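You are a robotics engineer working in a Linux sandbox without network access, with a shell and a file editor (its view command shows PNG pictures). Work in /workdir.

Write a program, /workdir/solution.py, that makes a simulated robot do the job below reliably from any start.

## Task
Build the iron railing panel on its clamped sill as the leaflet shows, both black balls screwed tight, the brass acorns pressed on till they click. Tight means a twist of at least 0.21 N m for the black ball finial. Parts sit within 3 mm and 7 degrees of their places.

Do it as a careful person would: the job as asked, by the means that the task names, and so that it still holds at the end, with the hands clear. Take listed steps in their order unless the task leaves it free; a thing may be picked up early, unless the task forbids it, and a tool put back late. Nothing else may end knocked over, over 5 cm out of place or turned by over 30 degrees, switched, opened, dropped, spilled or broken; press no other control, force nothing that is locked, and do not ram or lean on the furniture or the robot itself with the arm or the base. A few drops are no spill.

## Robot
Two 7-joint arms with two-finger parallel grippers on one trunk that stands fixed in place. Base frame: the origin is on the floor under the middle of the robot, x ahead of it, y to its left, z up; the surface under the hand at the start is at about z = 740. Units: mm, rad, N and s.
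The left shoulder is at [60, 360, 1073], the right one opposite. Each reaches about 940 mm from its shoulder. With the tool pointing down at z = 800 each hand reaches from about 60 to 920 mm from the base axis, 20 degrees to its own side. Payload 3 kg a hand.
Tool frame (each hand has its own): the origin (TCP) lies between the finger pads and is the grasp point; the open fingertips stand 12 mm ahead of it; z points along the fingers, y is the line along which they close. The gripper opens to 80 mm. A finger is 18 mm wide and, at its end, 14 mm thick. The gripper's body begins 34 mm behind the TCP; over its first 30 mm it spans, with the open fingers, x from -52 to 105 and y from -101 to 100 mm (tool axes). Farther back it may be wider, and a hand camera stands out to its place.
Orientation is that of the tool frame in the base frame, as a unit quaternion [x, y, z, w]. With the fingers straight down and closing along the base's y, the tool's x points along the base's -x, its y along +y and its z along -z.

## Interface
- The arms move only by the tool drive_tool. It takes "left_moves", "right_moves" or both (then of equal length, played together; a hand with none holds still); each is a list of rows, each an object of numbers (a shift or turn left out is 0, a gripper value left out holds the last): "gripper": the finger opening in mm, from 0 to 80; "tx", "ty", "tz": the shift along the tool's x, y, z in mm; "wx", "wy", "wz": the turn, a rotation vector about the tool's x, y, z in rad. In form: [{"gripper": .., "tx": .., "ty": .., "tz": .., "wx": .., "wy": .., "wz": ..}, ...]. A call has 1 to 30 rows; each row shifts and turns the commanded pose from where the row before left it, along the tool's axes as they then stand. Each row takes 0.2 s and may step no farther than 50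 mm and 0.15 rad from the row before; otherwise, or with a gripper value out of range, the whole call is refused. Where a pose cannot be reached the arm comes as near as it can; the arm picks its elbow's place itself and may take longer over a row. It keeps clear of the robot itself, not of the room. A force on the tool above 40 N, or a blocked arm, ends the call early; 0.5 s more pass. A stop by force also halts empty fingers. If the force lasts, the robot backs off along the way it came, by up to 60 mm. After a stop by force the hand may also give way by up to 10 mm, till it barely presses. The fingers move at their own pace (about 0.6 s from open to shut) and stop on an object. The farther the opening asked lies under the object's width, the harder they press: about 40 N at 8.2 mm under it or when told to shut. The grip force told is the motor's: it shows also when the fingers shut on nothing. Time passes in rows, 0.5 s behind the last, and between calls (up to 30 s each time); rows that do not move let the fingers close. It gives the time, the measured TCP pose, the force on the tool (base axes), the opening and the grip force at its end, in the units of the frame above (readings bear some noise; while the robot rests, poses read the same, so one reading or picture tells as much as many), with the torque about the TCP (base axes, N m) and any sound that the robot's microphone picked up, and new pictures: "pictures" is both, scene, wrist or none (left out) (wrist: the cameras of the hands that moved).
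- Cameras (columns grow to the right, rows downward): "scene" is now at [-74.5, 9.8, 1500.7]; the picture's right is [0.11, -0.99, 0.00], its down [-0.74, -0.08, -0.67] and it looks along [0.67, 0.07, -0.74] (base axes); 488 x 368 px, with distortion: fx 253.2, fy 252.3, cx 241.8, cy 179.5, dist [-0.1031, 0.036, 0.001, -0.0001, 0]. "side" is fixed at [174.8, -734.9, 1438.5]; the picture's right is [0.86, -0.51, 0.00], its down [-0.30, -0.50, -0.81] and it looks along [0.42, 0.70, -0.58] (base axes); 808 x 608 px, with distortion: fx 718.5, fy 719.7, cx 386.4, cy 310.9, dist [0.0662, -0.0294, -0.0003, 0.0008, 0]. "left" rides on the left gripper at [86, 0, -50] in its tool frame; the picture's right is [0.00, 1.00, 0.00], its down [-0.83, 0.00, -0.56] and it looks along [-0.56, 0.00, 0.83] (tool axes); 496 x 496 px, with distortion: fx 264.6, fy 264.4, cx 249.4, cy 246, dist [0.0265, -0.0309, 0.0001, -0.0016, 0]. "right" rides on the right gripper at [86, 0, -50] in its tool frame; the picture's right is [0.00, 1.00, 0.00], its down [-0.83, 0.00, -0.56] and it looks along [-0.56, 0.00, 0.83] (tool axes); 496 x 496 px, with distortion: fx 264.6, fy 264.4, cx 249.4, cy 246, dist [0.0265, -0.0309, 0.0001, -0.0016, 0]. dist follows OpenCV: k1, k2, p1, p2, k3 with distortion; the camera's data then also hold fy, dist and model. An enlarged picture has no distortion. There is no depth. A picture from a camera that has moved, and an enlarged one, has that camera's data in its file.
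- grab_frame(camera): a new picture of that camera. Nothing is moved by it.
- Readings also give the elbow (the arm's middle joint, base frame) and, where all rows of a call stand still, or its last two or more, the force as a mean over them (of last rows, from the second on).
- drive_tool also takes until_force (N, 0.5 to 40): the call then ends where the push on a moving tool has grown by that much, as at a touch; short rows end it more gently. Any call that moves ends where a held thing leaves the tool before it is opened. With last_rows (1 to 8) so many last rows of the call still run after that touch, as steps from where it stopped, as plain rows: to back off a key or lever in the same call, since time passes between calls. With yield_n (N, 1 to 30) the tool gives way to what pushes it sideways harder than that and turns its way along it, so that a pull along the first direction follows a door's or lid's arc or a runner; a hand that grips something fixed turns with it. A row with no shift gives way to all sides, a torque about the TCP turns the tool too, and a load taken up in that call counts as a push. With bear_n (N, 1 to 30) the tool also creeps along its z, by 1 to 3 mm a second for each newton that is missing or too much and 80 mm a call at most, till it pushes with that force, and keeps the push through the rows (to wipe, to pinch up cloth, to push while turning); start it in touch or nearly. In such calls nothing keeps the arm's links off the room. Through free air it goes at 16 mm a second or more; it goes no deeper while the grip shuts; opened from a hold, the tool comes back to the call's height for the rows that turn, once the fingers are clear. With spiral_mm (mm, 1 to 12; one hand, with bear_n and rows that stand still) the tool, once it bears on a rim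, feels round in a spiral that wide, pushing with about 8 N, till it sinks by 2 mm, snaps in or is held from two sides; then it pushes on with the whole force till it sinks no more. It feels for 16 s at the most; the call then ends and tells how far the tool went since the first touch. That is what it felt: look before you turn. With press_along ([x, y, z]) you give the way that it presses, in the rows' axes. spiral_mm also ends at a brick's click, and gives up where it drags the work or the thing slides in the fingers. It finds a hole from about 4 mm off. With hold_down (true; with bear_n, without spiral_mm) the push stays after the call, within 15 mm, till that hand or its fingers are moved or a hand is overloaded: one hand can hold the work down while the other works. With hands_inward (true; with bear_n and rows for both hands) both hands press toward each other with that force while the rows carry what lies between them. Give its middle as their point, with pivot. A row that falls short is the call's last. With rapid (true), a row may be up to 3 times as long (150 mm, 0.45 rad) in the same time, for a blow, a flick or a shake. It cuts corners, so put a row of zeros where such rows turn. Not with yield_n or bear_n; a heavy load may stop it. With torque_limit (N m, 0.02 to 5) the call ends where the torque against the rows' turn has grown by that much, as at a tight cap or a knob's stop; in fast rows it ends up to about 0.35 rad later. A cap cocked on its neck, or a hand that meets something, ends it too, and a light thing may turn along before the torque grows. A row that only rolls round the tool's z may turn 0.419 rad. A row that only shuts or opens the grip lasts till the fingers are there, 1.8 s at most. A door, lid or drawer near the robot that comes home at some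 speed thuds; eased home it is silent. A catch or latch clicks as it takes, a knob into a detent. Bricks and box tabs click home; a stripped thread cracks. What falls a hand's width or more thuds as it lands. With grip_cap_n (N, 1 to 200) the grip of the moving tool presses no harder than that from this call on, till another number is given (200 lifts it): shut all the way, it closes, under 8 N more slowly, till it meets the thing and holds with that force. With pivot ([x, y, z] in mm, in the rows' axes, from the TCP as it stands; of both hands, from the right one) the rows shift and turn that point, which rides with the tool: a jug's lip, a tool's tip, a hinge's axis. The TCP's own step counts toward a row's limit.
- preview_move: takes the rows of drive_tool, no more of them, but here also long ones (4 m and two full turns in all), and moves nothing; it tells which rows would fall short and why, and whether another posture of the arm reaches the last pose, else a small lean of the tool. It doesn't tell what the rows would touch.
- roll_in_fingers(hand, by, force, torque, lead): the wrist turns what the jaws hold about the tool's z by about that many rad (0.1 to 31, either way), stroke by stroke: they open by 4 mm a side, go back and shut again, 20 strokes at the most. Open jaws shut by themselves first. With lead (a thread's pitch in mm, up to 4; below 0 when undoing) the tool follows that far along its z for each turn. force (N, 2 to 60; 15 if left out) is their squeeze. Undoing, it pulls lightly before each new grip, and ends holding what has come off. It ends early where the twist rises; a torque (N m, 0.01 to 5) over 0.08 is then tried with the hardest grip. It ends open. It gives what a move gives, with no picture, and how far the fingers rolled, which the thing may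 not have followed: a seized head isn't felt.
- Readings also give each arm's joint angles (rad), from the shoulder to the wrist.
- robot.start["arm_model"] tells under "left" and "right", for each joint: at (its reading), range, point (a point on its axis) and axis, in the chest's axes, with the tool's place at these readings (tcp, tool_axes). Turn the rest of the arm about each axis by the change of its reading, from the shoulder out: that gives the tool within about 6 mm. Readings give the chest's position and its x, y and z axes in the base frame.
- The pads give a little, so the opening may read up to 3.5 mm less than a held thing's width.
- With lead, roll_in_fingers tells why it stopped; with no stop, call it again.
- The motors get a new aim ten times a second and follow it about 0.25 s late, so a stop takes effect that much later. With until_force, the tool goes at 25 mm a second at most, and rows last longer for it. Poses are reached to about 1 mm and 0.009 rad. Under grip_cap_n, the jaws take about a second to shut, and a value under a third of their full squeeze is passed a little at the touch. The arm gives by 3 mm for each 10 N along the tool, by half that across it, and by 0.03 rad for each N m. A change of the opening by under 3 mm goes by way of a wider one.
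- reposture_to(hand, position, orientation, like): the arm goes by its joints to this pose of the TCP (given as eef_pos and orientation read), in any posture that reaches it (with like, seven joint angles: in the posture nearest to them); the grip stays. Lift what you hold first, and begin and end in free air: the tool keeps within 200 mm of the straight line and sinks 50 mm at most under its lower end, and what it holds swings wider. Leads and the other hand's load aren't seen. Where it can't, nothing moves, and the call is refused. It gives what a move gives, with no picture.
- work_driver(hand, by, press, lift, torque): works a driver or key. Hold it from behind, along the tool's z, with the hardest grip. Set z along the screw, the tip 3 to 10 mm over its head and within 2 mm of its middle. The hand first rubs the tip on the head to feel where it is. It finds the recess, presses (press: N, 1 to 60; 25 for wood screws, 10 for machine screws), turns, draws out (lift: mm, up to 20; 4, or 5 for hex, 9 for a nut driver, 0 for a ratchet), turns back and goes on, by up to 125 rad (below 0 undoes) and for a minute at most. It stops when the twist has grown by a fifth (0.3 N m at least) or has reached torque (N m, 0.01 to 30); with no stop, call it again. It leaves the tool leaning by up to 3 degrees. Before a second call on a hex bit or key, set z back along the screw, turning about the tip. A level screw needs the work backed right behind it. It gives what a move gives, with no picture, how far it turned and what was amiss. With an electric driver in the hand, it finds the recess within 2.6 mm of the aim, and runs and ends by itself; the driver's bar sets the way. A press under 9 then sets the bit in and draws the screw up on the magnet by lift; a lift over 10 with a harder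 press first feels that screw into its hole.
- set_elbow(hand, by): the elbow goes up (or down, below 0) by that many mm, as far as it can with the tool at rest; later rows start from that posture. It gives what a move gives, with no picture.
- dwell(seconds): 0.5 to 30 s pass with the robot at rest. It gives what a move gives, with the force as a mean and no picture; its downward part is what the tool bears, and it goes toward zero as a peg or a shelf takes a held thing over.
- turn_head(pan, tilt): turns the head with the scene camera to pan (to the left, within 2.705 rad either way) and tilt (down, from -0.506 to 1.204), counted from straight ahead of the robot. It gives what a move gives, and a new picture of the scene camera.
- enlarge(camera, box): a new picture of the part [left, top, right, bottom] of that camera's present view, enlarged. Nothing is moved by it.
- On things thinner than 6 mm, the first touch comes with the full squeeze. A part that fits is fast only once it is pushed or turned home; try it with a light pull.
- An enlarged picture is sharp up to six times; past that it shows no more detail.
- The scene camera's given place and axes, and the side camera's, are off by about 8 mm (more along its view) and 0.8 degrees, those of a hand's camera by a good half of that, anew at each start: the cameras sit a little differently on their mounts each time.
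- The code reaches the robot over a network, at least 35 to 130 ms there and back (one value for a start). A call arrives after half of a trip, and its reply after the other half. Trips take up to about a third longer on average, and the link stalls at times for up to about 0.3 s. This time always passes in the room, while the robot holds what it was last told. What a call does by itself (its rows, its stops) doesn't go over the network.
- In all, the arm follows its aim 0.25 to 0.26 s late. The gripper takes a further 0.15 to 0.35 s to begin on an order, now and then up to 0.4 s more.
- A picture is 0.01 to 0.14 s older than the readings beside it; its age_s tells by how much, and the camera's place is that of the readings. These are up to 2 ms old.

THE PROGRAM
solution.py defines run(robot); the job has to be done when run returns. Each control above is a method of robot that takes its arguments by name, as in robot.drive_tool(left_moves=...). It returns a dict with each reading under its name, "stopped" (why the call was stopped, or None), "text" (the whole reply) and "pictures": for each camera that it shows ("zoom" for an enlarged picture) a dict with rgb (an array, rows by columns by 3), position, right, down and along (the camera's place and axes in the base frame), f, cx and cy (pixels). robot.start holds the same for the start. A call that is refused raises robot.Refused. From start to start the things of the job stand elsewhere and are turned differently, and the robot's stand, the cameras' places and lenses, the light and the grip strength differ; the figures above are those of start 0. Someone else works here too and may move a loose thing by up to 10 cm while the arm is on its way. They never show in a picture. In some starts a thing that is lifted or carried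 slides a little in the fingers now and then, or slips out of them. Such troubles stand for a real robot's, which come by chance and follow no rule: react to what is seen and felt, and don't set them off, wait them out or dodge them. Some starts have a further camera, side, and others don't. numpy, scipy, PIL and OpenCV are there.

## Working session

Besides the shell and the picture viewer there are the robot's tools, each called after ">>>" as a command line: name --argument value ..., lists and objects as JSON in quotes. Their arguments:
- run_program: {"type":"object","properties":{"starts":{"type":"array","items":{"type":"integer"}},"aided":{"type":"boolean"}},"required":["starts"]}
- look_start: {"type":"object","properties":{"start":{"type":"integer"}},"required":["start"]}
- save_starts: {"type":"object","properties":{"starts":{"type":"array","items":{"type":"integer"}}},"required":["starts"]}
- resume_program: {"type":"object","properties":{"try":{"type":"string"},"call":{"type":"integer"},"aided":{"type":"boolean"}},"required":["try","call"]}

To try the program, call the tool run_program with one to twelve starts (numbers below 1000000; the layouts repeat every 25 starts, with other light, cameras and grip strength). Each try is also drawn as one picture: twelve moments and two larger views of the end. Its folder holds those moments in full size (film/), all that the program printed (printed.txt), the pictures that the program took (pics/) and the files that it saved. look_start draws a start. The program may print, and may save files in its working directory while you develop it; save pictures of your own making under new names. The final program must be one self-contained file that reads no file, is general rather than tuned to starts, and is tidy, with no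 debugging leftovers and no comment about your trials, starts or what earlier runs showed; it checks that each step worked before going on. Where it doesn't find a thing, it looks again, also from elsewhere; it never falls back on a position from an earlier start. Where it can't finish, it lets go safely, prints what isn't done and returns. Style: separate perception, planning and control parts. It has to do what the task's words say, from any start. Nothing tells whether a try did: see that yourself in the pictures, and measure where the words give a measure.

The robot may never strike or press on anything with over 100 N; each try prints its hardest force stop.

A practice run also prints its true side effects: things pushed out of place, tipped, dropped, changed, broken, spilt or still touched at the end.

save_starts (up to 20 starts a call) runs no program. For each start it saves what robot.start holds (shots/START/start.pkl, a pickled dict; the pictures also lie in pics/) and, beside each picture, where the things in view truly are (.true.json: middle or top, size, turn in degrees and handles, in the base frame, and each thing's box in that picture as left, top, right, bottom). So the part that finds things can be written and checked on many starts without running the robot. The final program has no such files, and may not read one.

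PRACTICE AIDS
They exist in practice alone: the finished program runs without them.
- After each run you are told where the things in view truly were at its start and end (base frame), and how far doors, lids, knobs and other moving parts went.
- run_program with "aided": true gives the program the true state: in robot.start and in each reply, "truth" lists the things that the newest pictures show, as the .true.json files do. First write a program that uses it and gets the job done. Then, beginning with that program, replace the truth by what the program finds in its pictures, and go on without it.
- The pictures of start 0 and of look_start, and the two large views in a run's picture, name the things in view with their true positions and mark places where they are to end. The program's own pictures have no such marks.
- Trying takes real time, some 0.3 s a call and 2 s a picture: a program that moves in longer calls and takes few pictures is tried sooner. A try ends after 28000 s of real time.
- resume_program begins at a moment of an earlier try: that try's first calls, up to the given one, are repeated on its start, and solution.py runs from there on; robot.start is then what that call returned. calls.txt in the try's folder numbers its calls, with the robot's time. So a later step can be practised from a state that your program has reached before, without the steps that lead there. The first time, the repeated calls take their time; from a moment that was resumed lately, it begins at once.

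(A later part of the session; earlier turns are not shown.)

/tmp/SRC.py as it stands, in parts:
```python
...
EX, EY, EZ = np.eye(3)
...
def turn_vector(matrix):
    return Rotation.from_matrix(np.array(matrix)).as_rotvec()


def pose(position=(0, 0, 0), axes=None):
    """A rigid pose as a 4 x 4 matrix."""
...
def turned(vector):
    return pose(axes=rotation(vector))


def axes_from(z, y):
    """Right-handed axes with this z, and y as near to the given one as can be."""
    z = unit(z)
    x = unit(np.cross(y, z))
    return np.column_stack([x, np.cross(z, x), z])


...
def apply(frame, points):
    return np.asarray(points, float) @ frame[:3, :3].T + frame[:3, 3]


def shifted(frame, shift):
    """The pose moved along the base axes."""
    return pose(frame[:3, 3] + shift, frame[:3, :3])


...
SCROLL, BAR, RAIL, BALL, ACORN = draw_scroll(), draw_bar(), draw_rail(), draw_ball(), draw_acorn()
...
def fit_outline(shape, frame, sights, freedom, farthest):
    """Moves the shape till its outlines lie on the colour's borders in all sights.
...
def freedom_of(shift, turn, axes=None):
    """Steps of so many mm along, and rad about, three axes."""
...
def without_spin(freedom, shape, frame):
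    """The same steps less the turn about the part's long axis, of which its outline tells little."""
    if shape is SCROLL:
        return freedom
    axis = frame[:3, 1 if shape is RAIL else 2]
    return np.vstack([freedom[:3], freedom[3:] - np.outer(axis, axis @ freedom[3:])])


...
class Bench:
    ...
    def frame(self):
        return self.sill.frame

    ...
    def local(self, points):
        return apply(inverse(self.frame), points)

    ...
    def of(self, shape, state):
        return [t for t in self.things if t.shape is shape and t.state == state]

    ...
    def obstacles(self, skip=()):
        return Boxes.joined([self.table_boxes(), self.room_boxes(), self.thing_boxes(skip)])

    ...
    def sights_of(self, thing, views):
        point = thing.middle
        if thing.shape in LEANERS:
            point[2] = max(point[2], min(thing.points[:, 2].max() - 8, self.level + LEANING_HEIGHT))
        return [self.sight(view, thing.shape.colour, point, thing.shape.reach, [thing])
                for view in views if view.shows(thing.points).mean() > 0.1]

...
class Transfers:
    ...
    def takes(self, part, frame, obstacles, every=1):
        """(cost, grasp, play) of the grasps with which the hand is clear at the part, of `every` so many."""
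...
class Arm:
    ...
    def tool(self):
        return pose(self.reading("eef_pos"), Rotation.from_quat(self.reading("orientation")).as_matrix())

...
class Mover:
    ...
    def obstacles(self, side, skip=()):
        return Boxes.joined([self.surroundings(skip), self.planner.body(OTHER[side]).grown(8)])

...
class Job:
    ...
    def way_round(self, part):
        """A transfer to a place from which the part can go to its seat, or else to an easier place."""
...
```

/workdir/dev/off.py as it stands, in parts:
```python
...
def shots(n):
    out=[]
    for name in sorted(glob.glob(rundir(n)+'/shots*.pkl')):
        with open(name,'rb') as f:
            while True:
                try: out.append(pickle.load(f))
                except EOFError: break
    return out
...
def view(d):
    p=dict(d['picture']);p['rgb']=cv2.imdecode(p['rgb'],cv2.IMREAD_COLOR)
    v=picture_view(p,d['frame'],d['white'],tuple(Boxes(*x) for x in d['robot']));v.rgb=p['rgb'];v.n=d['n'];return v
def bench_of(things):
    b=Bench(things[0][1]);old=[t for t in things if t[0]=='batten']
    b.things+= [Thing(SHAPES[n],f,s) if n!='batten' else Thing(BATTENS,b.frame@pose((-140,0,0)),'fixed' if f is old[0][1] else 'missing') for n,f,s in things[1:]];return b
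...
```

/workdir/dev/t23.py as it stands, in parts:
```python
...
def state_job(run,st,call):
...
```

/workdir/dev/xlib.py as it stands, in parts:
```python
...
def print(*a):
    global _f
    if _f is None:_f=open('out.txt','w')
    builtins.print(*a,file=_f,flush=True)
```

View /tmp/a.png

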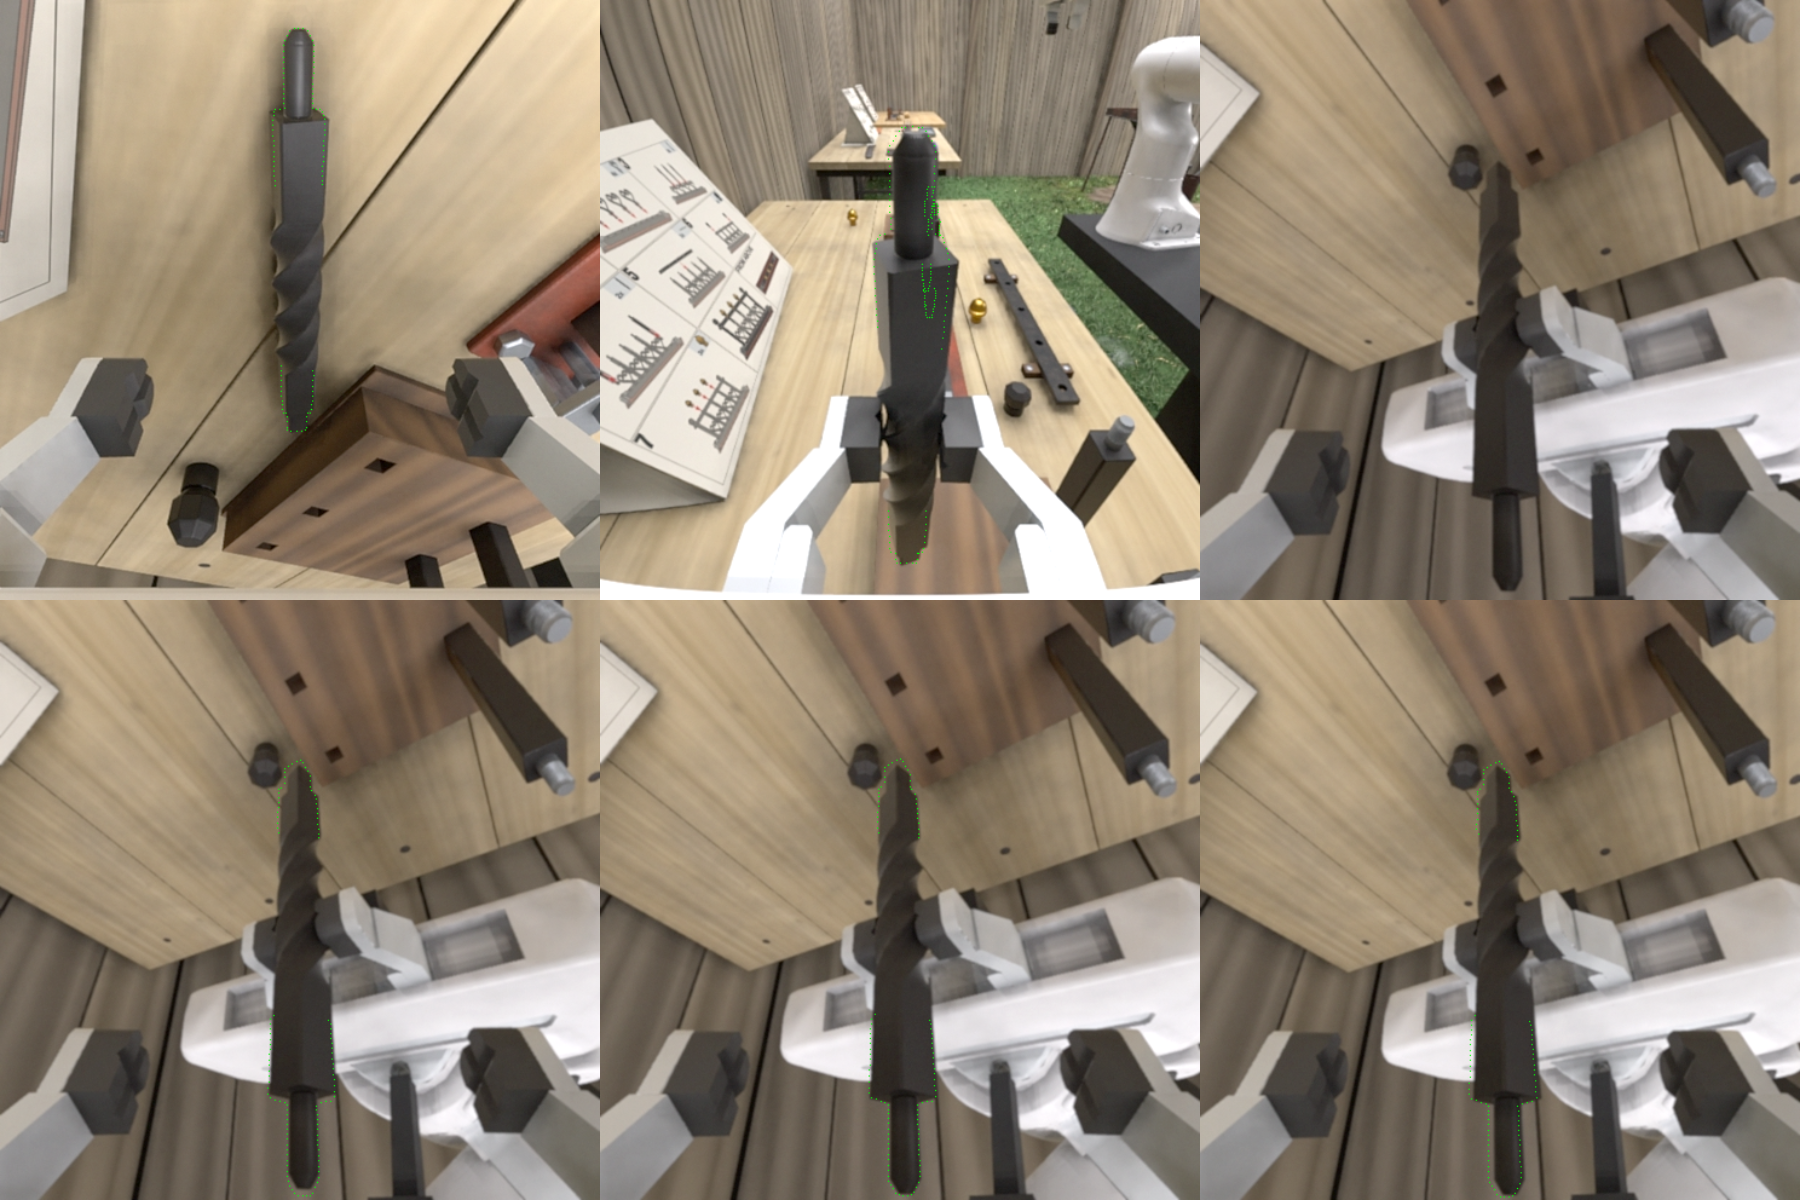

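```bash
cd /workdir; cat src/36_bench.py; sed -n 1,140p src/20_drawings.py; grep -n "def without_spin" -A12 src/*.py; cat dev/t23.py | head -40
```

```text
# ======================================================================
# Perception: what lies where on the bench
# ======================================================================

LOOKALIKES = {"walnut": ("walnut", "cherry", "iron"), "cherry": ("walnut", "cherry", "iron", "brass")}
LEANERS, LEANING_HEIGHT = (SCROLL, BAR, POST), 34.0
GLARE = 0.7


class Bench:
    """The bench, placed by the sill, with the things known on it."""

    def __init__(self, sill):
        self.sill = Thing(SILL, sill, "fixed")
        self.things = [self.sill]
        self.mistakes = []

    @property
    def frame(self):
        return self.sill.frame

    @property
    def level(self):
        return self.frame[2, 3]

    def point(self, x, y, z=0.0):
        return apply(self.frame, (x, y, z))

    def local(self, points):
        return apply(inverse(self.frame), points)

    def inside(self, points):
        """How far points lie within the table's edges."""
        x, y = np.moveaxis(self.local(points)[..., :2], -1, 0)
        near, far, right, left = BENCH_TOP
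        return np.minimum(np.minimum(x - near, far - x), np.minimum(y - right, left - y))

    def present(self, skip=()):
        return [t for t in self.things if t.state not in ("missing", "held") and t not in skip]

    def of(self, shape, state):
        return [t for t in self.things if t.shape is shape and t.state == state]

    def lacks_parts(self):
        return any(thing.state == "missing" for thing in self.things)

    def table_boxes(self):
        return Boxes.spanning([(*BENCH_TOP, -60, 0)]).placed(self.frame)

    def room_boxes(self):
        return Boxes.joined([Boxes.spanning(FENCES).placed(self.frame), Boxes.spanning([ROBOT_PLATE, HEAD_POLE])])

    def thing_boxes(self, skip=()):
        return Boxes.joined(t.boxes() for t in self.present(skip))

    def obstacles(self, skip=()):
        return Boxes.joined([self.table_boxes(), self.room_boxes(), self.thing_boxes(skip)])

    def ground(self, point, shape):
        """The point under this one that a thing of this shape would rest on."""
        tops = Boxes.joined(t.boxes() for t in self.things if t.shape in (RACK, BLOCK) and shape in KIT + UPRIGHTS)
        drop = ray_hits(np.r_[point[:2], self.level + 100], -EZ[None], tops)[0]
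        return np.r_[point[:2], self.level + max(0.0, 100 - drop) + (6.0 if shape is RAIL else 0.0)]

    def sight(self, view, colour, point, reach, skip=(), on_table=False):
        """The view with all masked that hides a thing at `point` or could be mistaken for it."""
        others = self.present(skip)
        alike = [t for t in others if t.shape.colour in LOOKALIKES.get(colour, (colour,))]
        solid, dark = view.robot
        front = view.distances(Boxes.joined(t.boxes() for t in others if t not in alike and t is not self.sill))
        far_side = np.linalg.norm(point - view.eye) + reach / 2
        grid = np.stack(np.meshgrid(np.linspace(0, view.width - 1, 40), np.linspace(0, view.height - 1, 40)), axis=-1)
        rays = view.rays(grid)
        sink = np.maximum(-rays[:, 2], 1e-3)

        def spread(values):
            return sample(values.reshape(40, 40).astype(np.float32), np.stack(np.meshgrid(
                np.linspace(0, 39, view.width), np.linspace(0, 39, view.height)), axis=-1))

        limit = np.maximum(view.eye[2] - point[2], 0) / sink if view.eye[2] > point[2] + 30 else np.full(len(rays), 1e4)
        blocked = (front < spread(np.minimum(limit, far_side))) | (view.distances(solid) < far_side)
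        if colour == "iron":
            blocked |= view.distances(dark) < 1e5
        if on_table:
            blocked |= spread(self.inside(view.eye + rays * ((view.eye[2] - self.level) / sink)[:, None])) < 3
        canvas = np.zeros(blocked.shape, np.uint8)
        for stand in [t for t in others if t.shape in (RACK, BLOCK) and colour == "iron"]:  # their sides are dark
            view.paint(canvas, stand.shape.pieces, stand.frame)
            view.paint(canvas, [stand.shape.pieces[0][4:]], stand.frame, value=0)
        for thing in alike:
            view.paint(canvas, thing.shape.pieces + thing.shape.rough, thing.frame)
        grow = 2 * int(np.clip(0.9 * view.scale(point), 1, 3)) + 1
        screens = Boxes.joined(t.boxes() for t in others if t.shape in (SILL, RACK, BLOCK, RAIL))
        return Sight(view, view.valid & ~blocked & (cv2.dilate(canvas, np.ones((grow, grow), np.uint8)) == 0), screens)

    def sights_of(self, thing, views):
        point = thing.middle
        if thing.shape in LEANERS:
            point[2] = max(point[2], min(thing.points[:, 2].max() - 8, self.level + LEANING_HEIGHT))
        return [self.sight(view, thing.shape.colour, point, thing.shape.reach, [thing])
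                for view in views if view.shows(thing.points).mean() > 0.1]

    def candidates(self, shape, views, centre, half, rests, headings=None):
        """For each way of resting the best (score, pose) of the shape within `half` mm of `centre`."""
        pixel = 2.5 if shape is RAIL else float(np.clip(shape.reach / 32, 1.0, 4.0))
        ground = self.ground(centre, shape)
        spot = ground + EZ * apply(rests[0], shape.middle)[2]
        near = [view for view in views
                if view.shows(spot, -0.5 * half * view.scale(spot)) and view.eye[2] > spot[2] + 60]
        tall = shape is LEAFLET
        top = ground + EZ * LEANING_HEIGHT if shape in LEANERS and len(rests) > 1 else spot
        flats = [self.sight(view.flattened(spot, half + shape.reach * (1.5 if tall else 1), pixel), shape.colour, top,
                            shape.reach, on_table=not tall) for view in near]
        flats = sorted(flats, key=lambda flat: -flat.open.sum() * (flat.view.eye[2] - spot[2]) ** 2
                       / np.linalg.norm(flat.view.eye - spot) ** 3)[:3]
        if sum((flat.evidence(shape.colour) > 0).sum() for flat in flats) * pixel ** 2 < 100:
            return []
        found = []
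        for rest in rests:
            period = shape.period if abs(rest[2, 2]) > 0.99 else 2 * np.pi
            turns = np.arange(0, period + 1e-6, np.clip(3.5 * pixel / shape.reach, 0.03, 0.4))
            poses = [pose(ground, rotation(EZ * heading)) @ rest
                     for heading in (turns if headings is None else headings)]
            found.append(match_templates(shape, poses, flats, pixel, half))
        return sorted(found, key=lambda entry: -entry[0])

    def refine(self, thing, views, shift=4.0, turn=0.15, free=False):
        """A fit of the thing's pose; unless `free`, one that stands stays upright and the rail keeps its roll."""
        if thing.shape is RAIL and not free:
            freedom = without_spin(freedom_of(shift, turn), RAIL, thing.frame)
        elif thing.frame[2, 2] > 0.99999 and not free:
            rise = 0.5 if thing.shape in UPRIGHTS + FINIALS else 0.0
            freedom = freedom_of((shift, shift, rise), (0, 0, 0 if thing.shape in (BAR, POST, ACORN) else turn))
        elif thing.shape is ACORN:
            freedom = without_spin(freedom_of(shift, turn), ACORN, thing.frame)
        else:
            freedom = freedom_of(shift, turn)
        return fit_outline(thing.shape, thing.frame, self.sights_of(thing, views), freedom, shift)

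    def find_fixture(self, shape, views, centre, half, swing):
        """The fit of a fixed thing within `half` mm of a point and `swing` rad of the sill's heading."""
        headings = heading_of(self.frame) + np.arange(-swing, swing + 0.01, 0.05)
        for _ in range(2):
            found = self.candidates(shape, views, centre, half, shape.rests, headings)
            if not found:
                return Fit(pose(centre), 0.0, 0.0)
            centre, half = found[0][1][:3, 3], half / 3
        return self.refine(Thing(shape, found[0][1]), views, shape.reach / 15 + 2, 0.02 + swing / 5)

    def polish(self, part, views):
        """The best fit from the part's pose and from other poses that look much like it."""
        shape, sights = part.shape, self.sights_of(part, views)
        best = self.refine(part, views, free=shape is RAIL)
        if shape is RAIL:
            best = fit_along(self.likeliest_roll(part, best.frame, sights), sights)
        elif shape in UPRIGHTS and best.frame[2, 2] < 0.99:
            best = fit_either_way(shape, best.frame, sights, freedom_of(4.0, 0.15))
        elif shape is SCROLL and best.match < 0.9:
            for roll, rise in ((0, 6), (0, -4), (0.45, 3), (-0.45, 3), (0.9, 5), (-0.9, 5), (1.57, 6)):
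                start = shifted(turned_about(part.frame, part.middle, roll * part.frame[:3, 2]), EZ * rise)
                fit = fit_outline(shape, start, sights, freedom_of(4.0, 0.15), 4.0)
                if fit.match > best.match + 0.01 and fit.seen > 0.6 * best.seen:
                    best = fit
        return Fit(self.rested(shape, best.frame), best.seen, best.match)

    def likeliest_roll(self, rail, frame, sights):
        """The fit of the rail near this pose: flat if it may be, else on edge or rolled against something."""
        along = frame[:3, 1]
        level = pose(frame[:3, 3], axes_from(np.cross(np.cross(along, EZ), along), along))
        best, lead = Fit(frame, 0.0, 0.0), 0.0
        for roll, rise in itertools.product((0, np.pi / 2, 0.45, -0.45, 0.9, -0.9), (0, 6, -6)):
            start, steady = shifted(level @ turned(EY * roll), EZ * rise), roll in (0, np.pi / 2)
            freedom = without_spin(freedom_of(4.0, 0.05), RAIL, start) if steady else freedom_of(4.0, 0.15)
            fit = fit_outline(RAIL, start, sights, freedom, 4.0)
            merit = fit.match - (0.08 * (roll != 0) if steady or self.propped(rail, fit.frame) else 0.3)
            if merit > lead and fit.seen > 0.6 * best.seen:
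                best, lead = fit, merit
            if lead > 0.9:
                break
        return best

    def propped(self, rail, frame):
        """Whether the rail leans on something in this pose; the battens count only if its edge is down on the table."""
        raised = apply(frame, RAIL.points)[:, 2].min() > self.level + 6
        props = self.thing_boxes([rail] + (self.of(BATTENS, "fixed") if raised else []))
        return RAIL.boxes.placed(frame).gaps(props).min() < 4

    def rested(self, shape, frame):
        """The pose laid flat where it nearly is so on the table or the battens, and never sunk into the table."""
        middle, heights = apply(frame, shape.middle), apply(frame, shape.points)[:, 2]
        axis = frame[:3, np.abs(frame[2, :3]).argmax()]
        flat = turned_about(frame, middle, np.cross(axis * np.sign(axis[2]), EZ))
        for base in (self.level, self.level + BATTEN_HEIGHT):
            flat = shifted(flat, EZ * (base - apply(flat, shape.points)[:, 2].min()))
            if np.abs(apply(flat, shape.points)[:, 2] - heights).max() < 2.2:
                return flat
        return shifted(frame, EZ * max(0.0, self.level - heights.min()))

    def stains(self, colour, views):
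        """The spots of this colour on the table that no known thing explains, the largest first.

        Those that are paler than the colour, as under glare, count for less."""
        pixel = 3.0
        centre = self.point(np.mean(BENCH_TOP[:2]), 0, 12)
        flats = [self.sight(view.flattened(centre, (380, 630), pixel), colour, centre, 3000, on_table=True)
                 for view in views]
        counts = np.maximum(sum(flat.open.astype(int) for flat in flats), 1)
        heat = 0.0
        for leeway, weight in ((0.0, 1.0), (GLARE, 0.6)):
            share = sum(flat.evidence(colour, leeway) for flat in flats) / counts
            solid = cv2.morphologyEx((share > 0.05).astype(np.uint8), cv2.MORPH_OPEN, np.ones((2, 2), np.uint8))
            heat = heat + weight * cv2.GaussianBlur(solid.astype(np.float32), (0, 0), 14 / pixel)
        spots = []
        while heat.max() > 0.1 and len(spots) < 30:
            row, column = np.unravel_index(heat.argmax(), heat.shape)
            spots.append(centre + pixel * np.array([column - heat.shape[1] // 2, heat.shape[0] // 2 - row, 0]))
            cv2.circle(heat, (int(column), int(row)), int(45 / pixel), 0.0, -1)
        return spots

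    def search(self, shape, views, spot, half, rests):
        """The best fit of the shape lying near the spot; the usual way of resting is favoured."""
        best, lead = Fit(np.eye(4), 0.0, 0.0), 0.0
        for score, frame in self.candidates(shape, views, spot, half, rests)[:3]:
            if score > 0.05:
                fit = self.refine(Thing(shape, frame), views, 5.0, 0.2, free=shape is RAIL)
                merit = fit.match + (0.12 if frame[2, 2] > 0.99999 else 0.0)
                if fit.seen > 0.12 and merit > lead and self.can_lie(shape, fit.frame):
                    best, lead = fit, merit
        return best

    def can_lie(self, shape, frame):
        """Whether the pose is neither sunk into the bench nor shared with another part."""
        core = Boxes.spanning([(0,) * 6]).placed(pose(apply(frame, shape.middle)))
        parts = Boxes.joined(thing.boxes() for thing in self.present() if thing.state != "fixed")
        return core.gaps(self.obstacles()).min() > -1 and shape.boxes.placed(frame).gaps(parts).min() > -7

    def perches(self, shape):
        """The poses in which such a part may stand off the table: in a socket, or on the panel."""
        if shape is RAIL or shape in FINIALS:
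            return [shifted(self.frame @ place, EZ * lift) for other, place in PANEL if other is shape
                    for lift in range(0, 25 if shape is RAIL else 13, 4)]
        return [thing.frame @ pose(socket, rotation(EZ * turn)) for thing in self.things
                for socket in SOCKETS.get(thing.shape.name, ()) for turn in np.arange(0, shape.period, np.pi / 2)]

    def vacant(self, shape, frame):
        """Whether no known part has its foot where this one would have it."""
        return all(apart(thing.frame, frame)[0] > 14 for thing in self.present()
                   if thing.state != "fixed" and (thing.shape is RAIL) == (shape is RAIL))

    def mistaken(self, shape, frame, within):
        """Whether such a part has been looked for in vain at this place."""
        middle = apply(frame, shape.middle)
        return any(other is shape and np.linalg.norm(place - middle) < within for other, place in self.mistakes)

    def locate_perched(self, part, views):
        """Looks for a missing part on the perches near the place where it was last."""
        shape, fits = part.shape, []
        for frame in self.perches(shape):
            if apart(frame, part.frame)[0] < 200 and self.vacant(shape, frame) and not self.mistaken(shape, frame, 3.0):
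                fits.append(self.refine(Thing(shape, frame), views, 2.0, 0.02))
                log('  perch', shape.name, self.local(frame[:3, 3]), '%.2f %.2f' % (fits[-1].seen, fits[-1].match))
        fits = [fit for fit in fits if fit.good(0.65, 0.15)]
        if fits:
            part.frame, part.state, part.views = max(fits, key=lambda fit: fit.match).frame, "loose", []

    def locate(self, views):
        """Looks for the missing parts in the views."""
        for part in self.things:
            if part.state == "missing":
                self.locate_perched(part, views)
        for shape, usual in ((RAIL, True), (BALL, True), (ACORN, True), (SCROLL, True), (POST, True), (BAR, True),
                             (SCROLL, False), (BALL, False), (ACORN, False), (POST, False), (BAR, False)):
            wanted, fits = self.of(shape, "missing"), []
            for spot in self.stains(shape.colour, views) if wanted else ():
                if any(np.linalg.norm(apply(fit.frame, shape.middle) - spot) < shape.reach for fit in fits):
                    continue
                fit = self.search(shape, views, spot, max(25.0, 0.85 * shape.reach), shape.rests[:1 if usual else None])
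                if fit.good(0.5) and not self.mistaken(shape, fit.frame, 8.0):
                    fits.append(fit)
                if sum(fit.match > 0.8 for fit in fits) >= len(wanted):
                    break
            for fit in sorted(fits, key=lambda fit: -fit.match):
                log('  found?', shape.name, self.local(apply(fit.frame, shape.middle)), '%.2f %.2f' % (fit.seen, fit.match))
                if wanted and self.can_lie(shape, fit.frame):
                    part = wanted.pop()
                    part.frame, part.state, part.views = fit.frame, "loose", []
                    part.frame = self.polish(part, views).frame
# ======================================================================
# The kit's drawings
# ======================================================================

SILL_HEIGHT = 28.0
SEAT_HEIGHT = 28.8
HOLE_PITCH = 37.5
TENON = 22.0
SHOULDER = 135.0
RAIL_THICKNESS = 8.0
BATTEN_HEIGHT = 12.0
THREAD_PITCH = 1.25
TENON_PLAY = 0.125


@dataclass
class Shape:
    """A rigid thing, as convex pieces for the pictures and as boxes for the planner.

    `rests` are the ways it can lie, the usual one first, as poses over the spot of the table
    under its middle. It looks the same after a turn by `period` about its own z."""
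    name: str
    colour: str
    pieces: list
    boxes: Boxes
    middle: np.ndarray
    period: float
    rough: list = field(default_factory=list)
    rests: list = field(default_factory=list)

    def __post_init__(self):
        self.middle = np.array(self.middle, float)
        self.points = np.vstack(self.pieces + self.rough)
        self.reach = float(np.linalg.norm(self.points - self.middle, axis=1).max())

    def lying(self, turn, raised=0.0):
        """Its pose when turned that way, with the lowest point on the table or raised over it."""
        axes = rotation(turn) if np.ndim(turn) == 1 else turn
        middle = axes @ self.middle
        return pose([-middle[0], -middle[1], raised - (self.points @ axes.T)[:, 2].min()], axes)


def loft(*rings):
    """A convex piece through rings of (outline, height)."""
    return np.vstack([np.c_[outline, np.full(len(outline), z)] for outline, z in rings])


def oblong(x, y=None):
    return np.array([(-1, -1), (1, -1), (1, 1), (-1, 1)]) * (x / 2, (x if y is None else y) / 2)


def polygon(radius, corners=16):
    angles = (np.arange(corners) + 0.5) * 2 * np.pi / corners
    return radius * np.c_[np.cos(angles), np.sin(angles)]


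def bevelled(width, bevel):
    """A square with its corners cut."""
    return np.vstack([oblong(width, width - 2 * bevel), oblong(width - 2 * bevel, width)])


def slab(x, y, low, high, at=(0, 0)):
    return loft((oblong(x, y) + at, low), (oblong(x, y) + at, high))


def tenon():
    return loft((oblong(5.5), -TENON), (bevelled(9.8, 0.8), 2.9 - TENON), (bevelled(9.8, 0.8), 0))


def draw_scroll():
    strap = np.array([(2, 8), (3.3, 15), (5.4, 20), (8.1, 25), (11.8, 30), (16, 35), (19.8, 40), (22.6, 45),
                      (24.2, 50), (24.5, 54.5), (23.8, 59), (21.5, 64), (17.8, 67.6), (12.8, 68.9), (8.4, 67.5),
                      (5.1, 64), (3.9, 59), (4.8, 54.4), (7.3, 51.4), (10.5, 50.8), (12.9, 52.7)])
    way = np.gradient(strap, axis=0)
    across = way[:, ::-1] * (1, -1) / np.linalg.norm(way, axis=1, keepdims=True) * 1.5
    pieces = [tenon(), slab(15.5, 15.5, 0, 8.4)]
    for side, k in itertools.product((-1, 1), range(len(strap) - 1)):
        quad = np.vstack([strap[k:k + 2] + across[k:k + 2], strap[k:k + 2] - across[k:k + 2]]) * (side, 1)
        pieces.append(np.vstack([np.c_[np.full(4, x), quad] for x in (-7.1, 7.1)]))
    boxes = Boxes.spanning([(-5, 5, -5, 5, -TENON, 0), (-8, 8, -8, 8, 0, 9), (-7, 7, -9, 9, 9, 24),
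                            (-7, 7, -18, 18, 24, 36), (-7, 7, -26, 26, 36, 70.5)])
    shape = Shape("scroll", "iron", pieces, boxes, (0, 0, 24.5), np.pi)
    flat = rotation(EY * np.pi / 2)
    leans = [(0, 0), (0.42, 0), (-0.42, 0), (0, 0.45), (0, -0.45),
             (-0.15, 0.9), (-0.15, -0.9), (-0.25, 1.4), (-0.25, -1.4)]
    shape.rests = [shape.lying(rotation(EY * pitch) @ rotation(EX * roll) @ flat) for pitch, roll in leans]
    return shape


def draw_bar():
    pin = loft((polygon(3.9, 10), SHOULDER), (polygon(3.9, 10), SHOULDER + 18), (polygon(1.85, 10), SHOULDER + 21))
    square = bevelled(13.85, 0.8)
    pieces = [tenon(), loft((square, 0), (square, 29)), loft((square, 113), (square, SHOULDER)), pin]
    twist = loft((polygon(8.2, 10), 29), (polygon(8.2, 10), 113))
    boxes = Boxes.spanning([(-5, 5, -5, 5, -TENON, 0), (-8, 8, -8, 8, 0, SHOULDER),
                            (-4, 4, -4, 4, SHOULDER, SHOULDER + 21)])
    shape = Shape("bar", "iron", pieces, boxes, (0, 0, 67), np.pi / 2, rough=[twist])
    shape.rests = [shape.lying(EY * (np.pi / 2 + pitch)) for pitch in (0, 0.2, -0.2)]
    return shape


def draw_post(*stretches):
    """The post, with the outline taken from these stretches of its shaft."""
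    stud = loft((polygon(3.9, 10), SHOULDER), (polygon(3.9, 10), SHOULDER + 19))
    square = bevelled(15.55, 0.5)
    pieces = [tenon()] + [loft((square, low), (square, high)) for low, high in stretches]
    boxes = Boxes.spanning([(-5, 5, -5, 5, -TENON, 0), (-8, 8, -8, 8, 0, SHOULDER),
                            (-4, 4, -4, 4, SHOULDER, SHOULDER + 19)])
    shaft = loft((square, 0), (square, SHOULDER))
    shape = Shape("post", "iron", pieces, boxes, (0, 0, 66), np.pi / 2, rough=[stud, shaft])
    shape.rests = [shape.lying(EY * (np.pi / 2 + pitch)) for pitch in (0, 0.2, -0.2)]
    return shape


def draw_rail():
    half = RAIL_THICKNESS / 2
    hole = polygon(5.1, 12)
    cell = hole / np.abs(hole).max(axis=1, keepdims=True) * 12.5
    pieces = [slab(25, 5.5, -half, half, (0, side * 165.25)) for side in (-1, 1)]
    pieces += [slab(25, 50, -half, half, (0, 75 * k + 37.5)) for k in range(-2, 2)]
    for k, n in itertools.product(range(-2, 3), range(12)):
        wedge = np.vstack([hole[[n - 1, n]], cell[[n - 1, n]]]) + (0, 75 * k)
        pieces.append(loft((wedge, -half), (wedge, half)))
    shape = Shape("rail", "iron", pieces, Boxes.spanning([(-12.5, 12.5, -168, 168, -half, half)]), (0, 0, 0), np.pi)
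    shape.rests = [shape.lying(EY * roll) for roll in (0, 0.3, -0.3, 0.6, -0.6)]
    return shape


def draw_ball():
    head = loft((polygon(9.8, 8), 12.1), (polygon(14.35, 8), 19.1), (polygon(14.35, 8), 30.7), (polygon(8, 8), 37.6))
    stem = loft((polygon(11), 0), (polygon(11), 12))
    boxes = Boxes.spanning([(-4, 4, -4, 4, 6, 12, 6), (-6, 6, -6, 6, 20, 30, 8)])
    shape = Shape("ball", "iron", [stem, head], boxes, (0, 0, 19), np.pi / 4)
    shape.rests = [shape.lying(EY * pitch) for pitch in (0, 0.27, 1.55, 2.3, np.pi)]
    return shape


def draw_acorn():
    rings = ((8.4, 0), (8.4, 17)), ((13.2, 16.6), (14.5, 23), (12.5, 24)), ((1.8, 38), (2.4, 42.9))
    dome = (12.5, 24), (12.25, 28), (11.2, 32.7), (8.15, 36.8), (3.6, 39.3)
src/30_views.py:287:def without_spin(freedom, shape, frame):
src/30_views.py-288-    """The same steps less the turn about the part's long axis, of which its outline tells little."""
src/30_views.py-289-    if shape is SCROLL:
src/30_views.py-290-        return freedom
src/30_views.py-291-    axis = frame[:3, 1 if shape is RAIL else 2]
src/30_views.py-292-    return np.vstack([freedom[:3], freedom[3:] - np.outer(axis, axis @ freedom[3:])])
src/30_views.py-293-
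src/30_views.py-294-
src/30_views.py-295-def fit_either_way(shape, frame, sights, freedom):
src/30_views.py-296-    """The fit of a bar or post that may lie end for end, or slid along its length, from this pose."""
src/30_views.py-297-    flips = (np.eye(4), pose(EZ * SHOULDER, rotation(EX * np.pi)))
src/30_views.py-298-    fits = [fit_outline(shape, frame @ pose(EZ * slide) @ flip, sights, freedom, 5.0)
src/30_views.py-299-            for flip in flips for slide in (0, -8, 8, -16, 16, -24, 24)]
from off import *
from t6 import Fake
def state_job(run,st,call):
    with open(rundir((run,st))+'/states.pkl','rb') as f:
        while True:
            d=pickle.load(f)
            if d['call']==call: break
    r=Fake();r.start=tr.start(st%25);r.start['arm_model']=d['arm_model'];job=Job(r)
    b=job.mover.bench=bench_of(d['things']);job.mover.unseen=Boxes.spanning([]);job.set_up(b)
    for s,k in zip(job.seats,d['seats']): s.part=None if k is None else b.things[k]
    for side,a in job.arms.items():
        aim,k,g,gap=d['arms'][side]
        if 'joints' in d: a.limb.joints,a.limb.tool=d['joints'][side]
        else:
            P=job.mover.planner.postures(side,[aim],Boxes.spanning([]))
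            if P: a.limb.joints,a.limb.tool=P[0][1],aim
        if k: a.part=b.things[k];a.grasp=Grasp(g[0],g[1],square=g[2],hooked=len(g)>3 and g[3]);a.note_load();a.part.frame=a.limb.tool@inverse(g[0])
    return job
if __name__=='__main__':
    job=state_job(13,18,533);b=job.bench;arm=job.arms['left'];p=arm.part
    for t in b.things: print(t.shape.name,t.state,b.local(t.middle).round(),end='; ')
    for spots in job.transfers.table_berths(p,10):
        bs=job.resting_berths(p,spots,True)
        L=job.transfers.landings(p.shape,[(0.,arm.grasp)],bs,b.obstacles([p]))
        print(b.local(spots[0].frame[:3,3]),heading_of(spots[0].frame),spots[0].cost,len(L),job.transfers.landing('left',p,arm.grasp,bs) is not None)
```

```bash
cd /workdir/dev; cat > t66.py <<'EOF'
from t23 import *
key=(37,157)
S=shots(key)
def held(ns,key=key,S=S):
    V=[view(S[n]) for n in ns];b=bench_of(S[ns[-1]]['things']);p=[t for t in b.things if t.state=='held'][0]
    sights=b.sights_of(p,V);tool=S[ns[0]]['tools'][S[ns[0]]['name']]
    fr=freedom_of((4, 1, 4), (0.04, 0.12, 0.04), tool[:3, :3])
    f0=fit_outline(p.shape,p.frame,sights,without_spin(fr,p.shape,p.frame),4.0)
    out=['%s %.2f %.2f |'%(ns,f0.seen,f0.match)]
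    for spin in (-0.45,-0.3,-0.15,0.15,0.3,0.45,0.78):
        f=fit_outline(p.shape,f0.frame@turned(EZ*spin),sights,without_spin(fr,p.shape,f0.frame),3.0)
        out.append('%.2f:%.2f'%(spin,f.match))
    for spin in (-0.25,0,0.25):
        f=fit_outline(p.shape,f0.frame@turned(EZ*spin),sights,freedom_of(2.0,(0.02,0.02,0.2),f0.frame[:3,:3]),3.0)
        out.append('>%.2f:%.2f'%(turn_vector(f0.frame[:3,:3].T@f.frame[:3,:3])[2],f.match))
    print(*out)
for ns in ([111,112],[113,114],[115,116],[119,120],[125,126],[77,78],[84,85],[88,89],[167,168],[171,172]): held(ns)
for call in (487,718,740,798):
    job=state_job(37,157,call);b=job.bench
    p=b.of(BAR,'loose')[0];f=p.frame
    print(call,b.local(p.middle),f[2,:3],len(job.transfers.takes(p,f,b.obstacles([p]))))
    along=f[:3,2];g=pose(f[:3,3],axes_from(along,np.cross(EZ,along)));g=shifted(g,EZ*(b.level-apply(g,BAR.points)[:,2].min()))
    print('  unspun',g[2,:3],len(job.transfers.takes(p,g,b.obstacles([p]))))
    p.frame=g;t=job.way_round(p)
    print('  ',t and (t.berth.kind,t.grasp.width,t.cost,t.grasp.cost))
EOF
python3 t66.py; grep -n "def axes_from" -A8 ../src/10*; grep -n "def freedom_of" -A10 ../src/30*
```

```text
[111, 112] 0.75 0.83 | -0.45:0.64 -0.30:0.69 -0.15:0.79 0.15:0.88 0.30:0.95 0.45:0.89 0.78:0.67 >-0.10:0.81 >0.28:0.95 >0.29:0.95
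[113, 114] 0.74 0.77 | -0.45:0.59 -0.30:0.70 -0.15:0.78 0.15:0.85 0.30:0.92 0.45:0.87 0.78:0.64 >-0.13:0.78 >-0.12:0.78 >0.30:0.93
[115, 116] 0.75 0.78 | -0.45:0.62 -0.30:0.70 -0.15:0.77 0.15:0.84 0.30:0.92 0.45:0.90 0.78:0.68 >-0.14:0.77 >0.12:0.81 >0.30:0.92
[119, 120] 0.73 0.77 | -0.45:0.69 -0.30:0.71 -0.15:0.78 0.15:0.84 0.30:0.93 0.45:0.94 0.78:0.72 >-0.14:0.79 >0.33:0.92 >0.34:0.92
[125, 126] 0.79 0.77 | -0.45:0.68 -0.30:0.68 -0.15:0.77 0.15:0.84 0.30:0.90 0.45:0.91 0.78:0.76 >-0.20:0.74 >0.34:0.91 >0.35:0.91
[77, 78] 0.37 0.76 | -0.45:0.54 -0.30:0.72 -0.15:0.77 0.15:0.73 0.30:0.74 0.45:0.74 0.78:0.67 >-0.06:0.75 >0.00:0.76 >0.10:0.74
[84, 85] 0.37 0.82 | -0.45:0.70 -0.30:0.74 -0.15:0.87 0.15:0.87 0.30:0.85 0.45:0.81 0.78:0.75 >-0.08:0.90 >-0.05:0.86 >0.21:0.88
[88, 89] 0.25 0.85 | -0.45:0.82 -0.30:0.87 -0.15:0.89 0.15:0.83 0.30:0.91 0.45:0.87 0.78:0.80 >-0.13:0.76 >0.05:0.85 >0.11:0.82
[167, 168] 0.31 0.94 | -0.45:0.60 -0.30:0.62 -0.15:0.81 0.15:0.85 0.30:0.74 0.45:0.72 0.78:0.66 >-0.03:0.93 >-0.01:0.91 >0.06:0.94
[171, 172] 0.34 0.80 | -0.45:0.45 -0.30:0.48 -0.15:0.65 0.15:0.78 0.30:0.64 0.45:0.57 0.78:0.54 >-0.07:0.80 >-0.02:0.80 >0.06:0.82
487 [116.41 281.06   8.45] [-0.96 -0.3   0.  ] 0
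  unspun [-1.  0.  0.] 32
   ('socket', 16, np.float64(7.868315871738991), 1.1)
718 [235.  425.    7.8] [-1.  0.  0.] 66
  unspun [-1.  0.  0.] 66
   ('socket', 14, np.float64(5.549232738785779), 0.25)
740 [151.95 506.73   8.86] [-0.96  0.27  0.  ] 0
  unspun [-1.  0.  0.] 72
   ('socket', 14, np.float64(4.873664380280926), 0.25)
798 [ 75.42 535.46   8.41] [-0.96  0.28  0.  ] 0
  unspun [-1.  0.  0.] 73
   ('socket', 14, np.float64(5.716215169629276), 0.25)
34:def axes_from(z, y):
35-    """Right-handed axes with this z, and y as near to the given one as can be."""
36-    z = unit(z)
37-    x = unit(np.cross(y, z))
38-    return np.column_stack([x, np.cross(z, x), z])
39-
40-
41-def inverse(frame):
42-    return pose(-frame[:3, :3].T @ frame[:3, 3], frame[:3, :3].T)
278:def freedom_of(shift, turn, axes=None):
279-    """Steps of so many mm along, and rad about, three axes."""
280-    axes = np.eye(3) if axes is None else axes
281-    steps = np.zeros((6, 6))
282-    steps[:3, :3] = axes * np.broadcast_to(shift, 3)
283-    steps[3:, 3:] = axes * np.broadcast_to(turn, 3)
284-    return steps
285-
286-
287-def without_spin(freedom, shape, frame):
288-    """The same steps less the turn about the part's long axis, of which its outline tells little."""
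```

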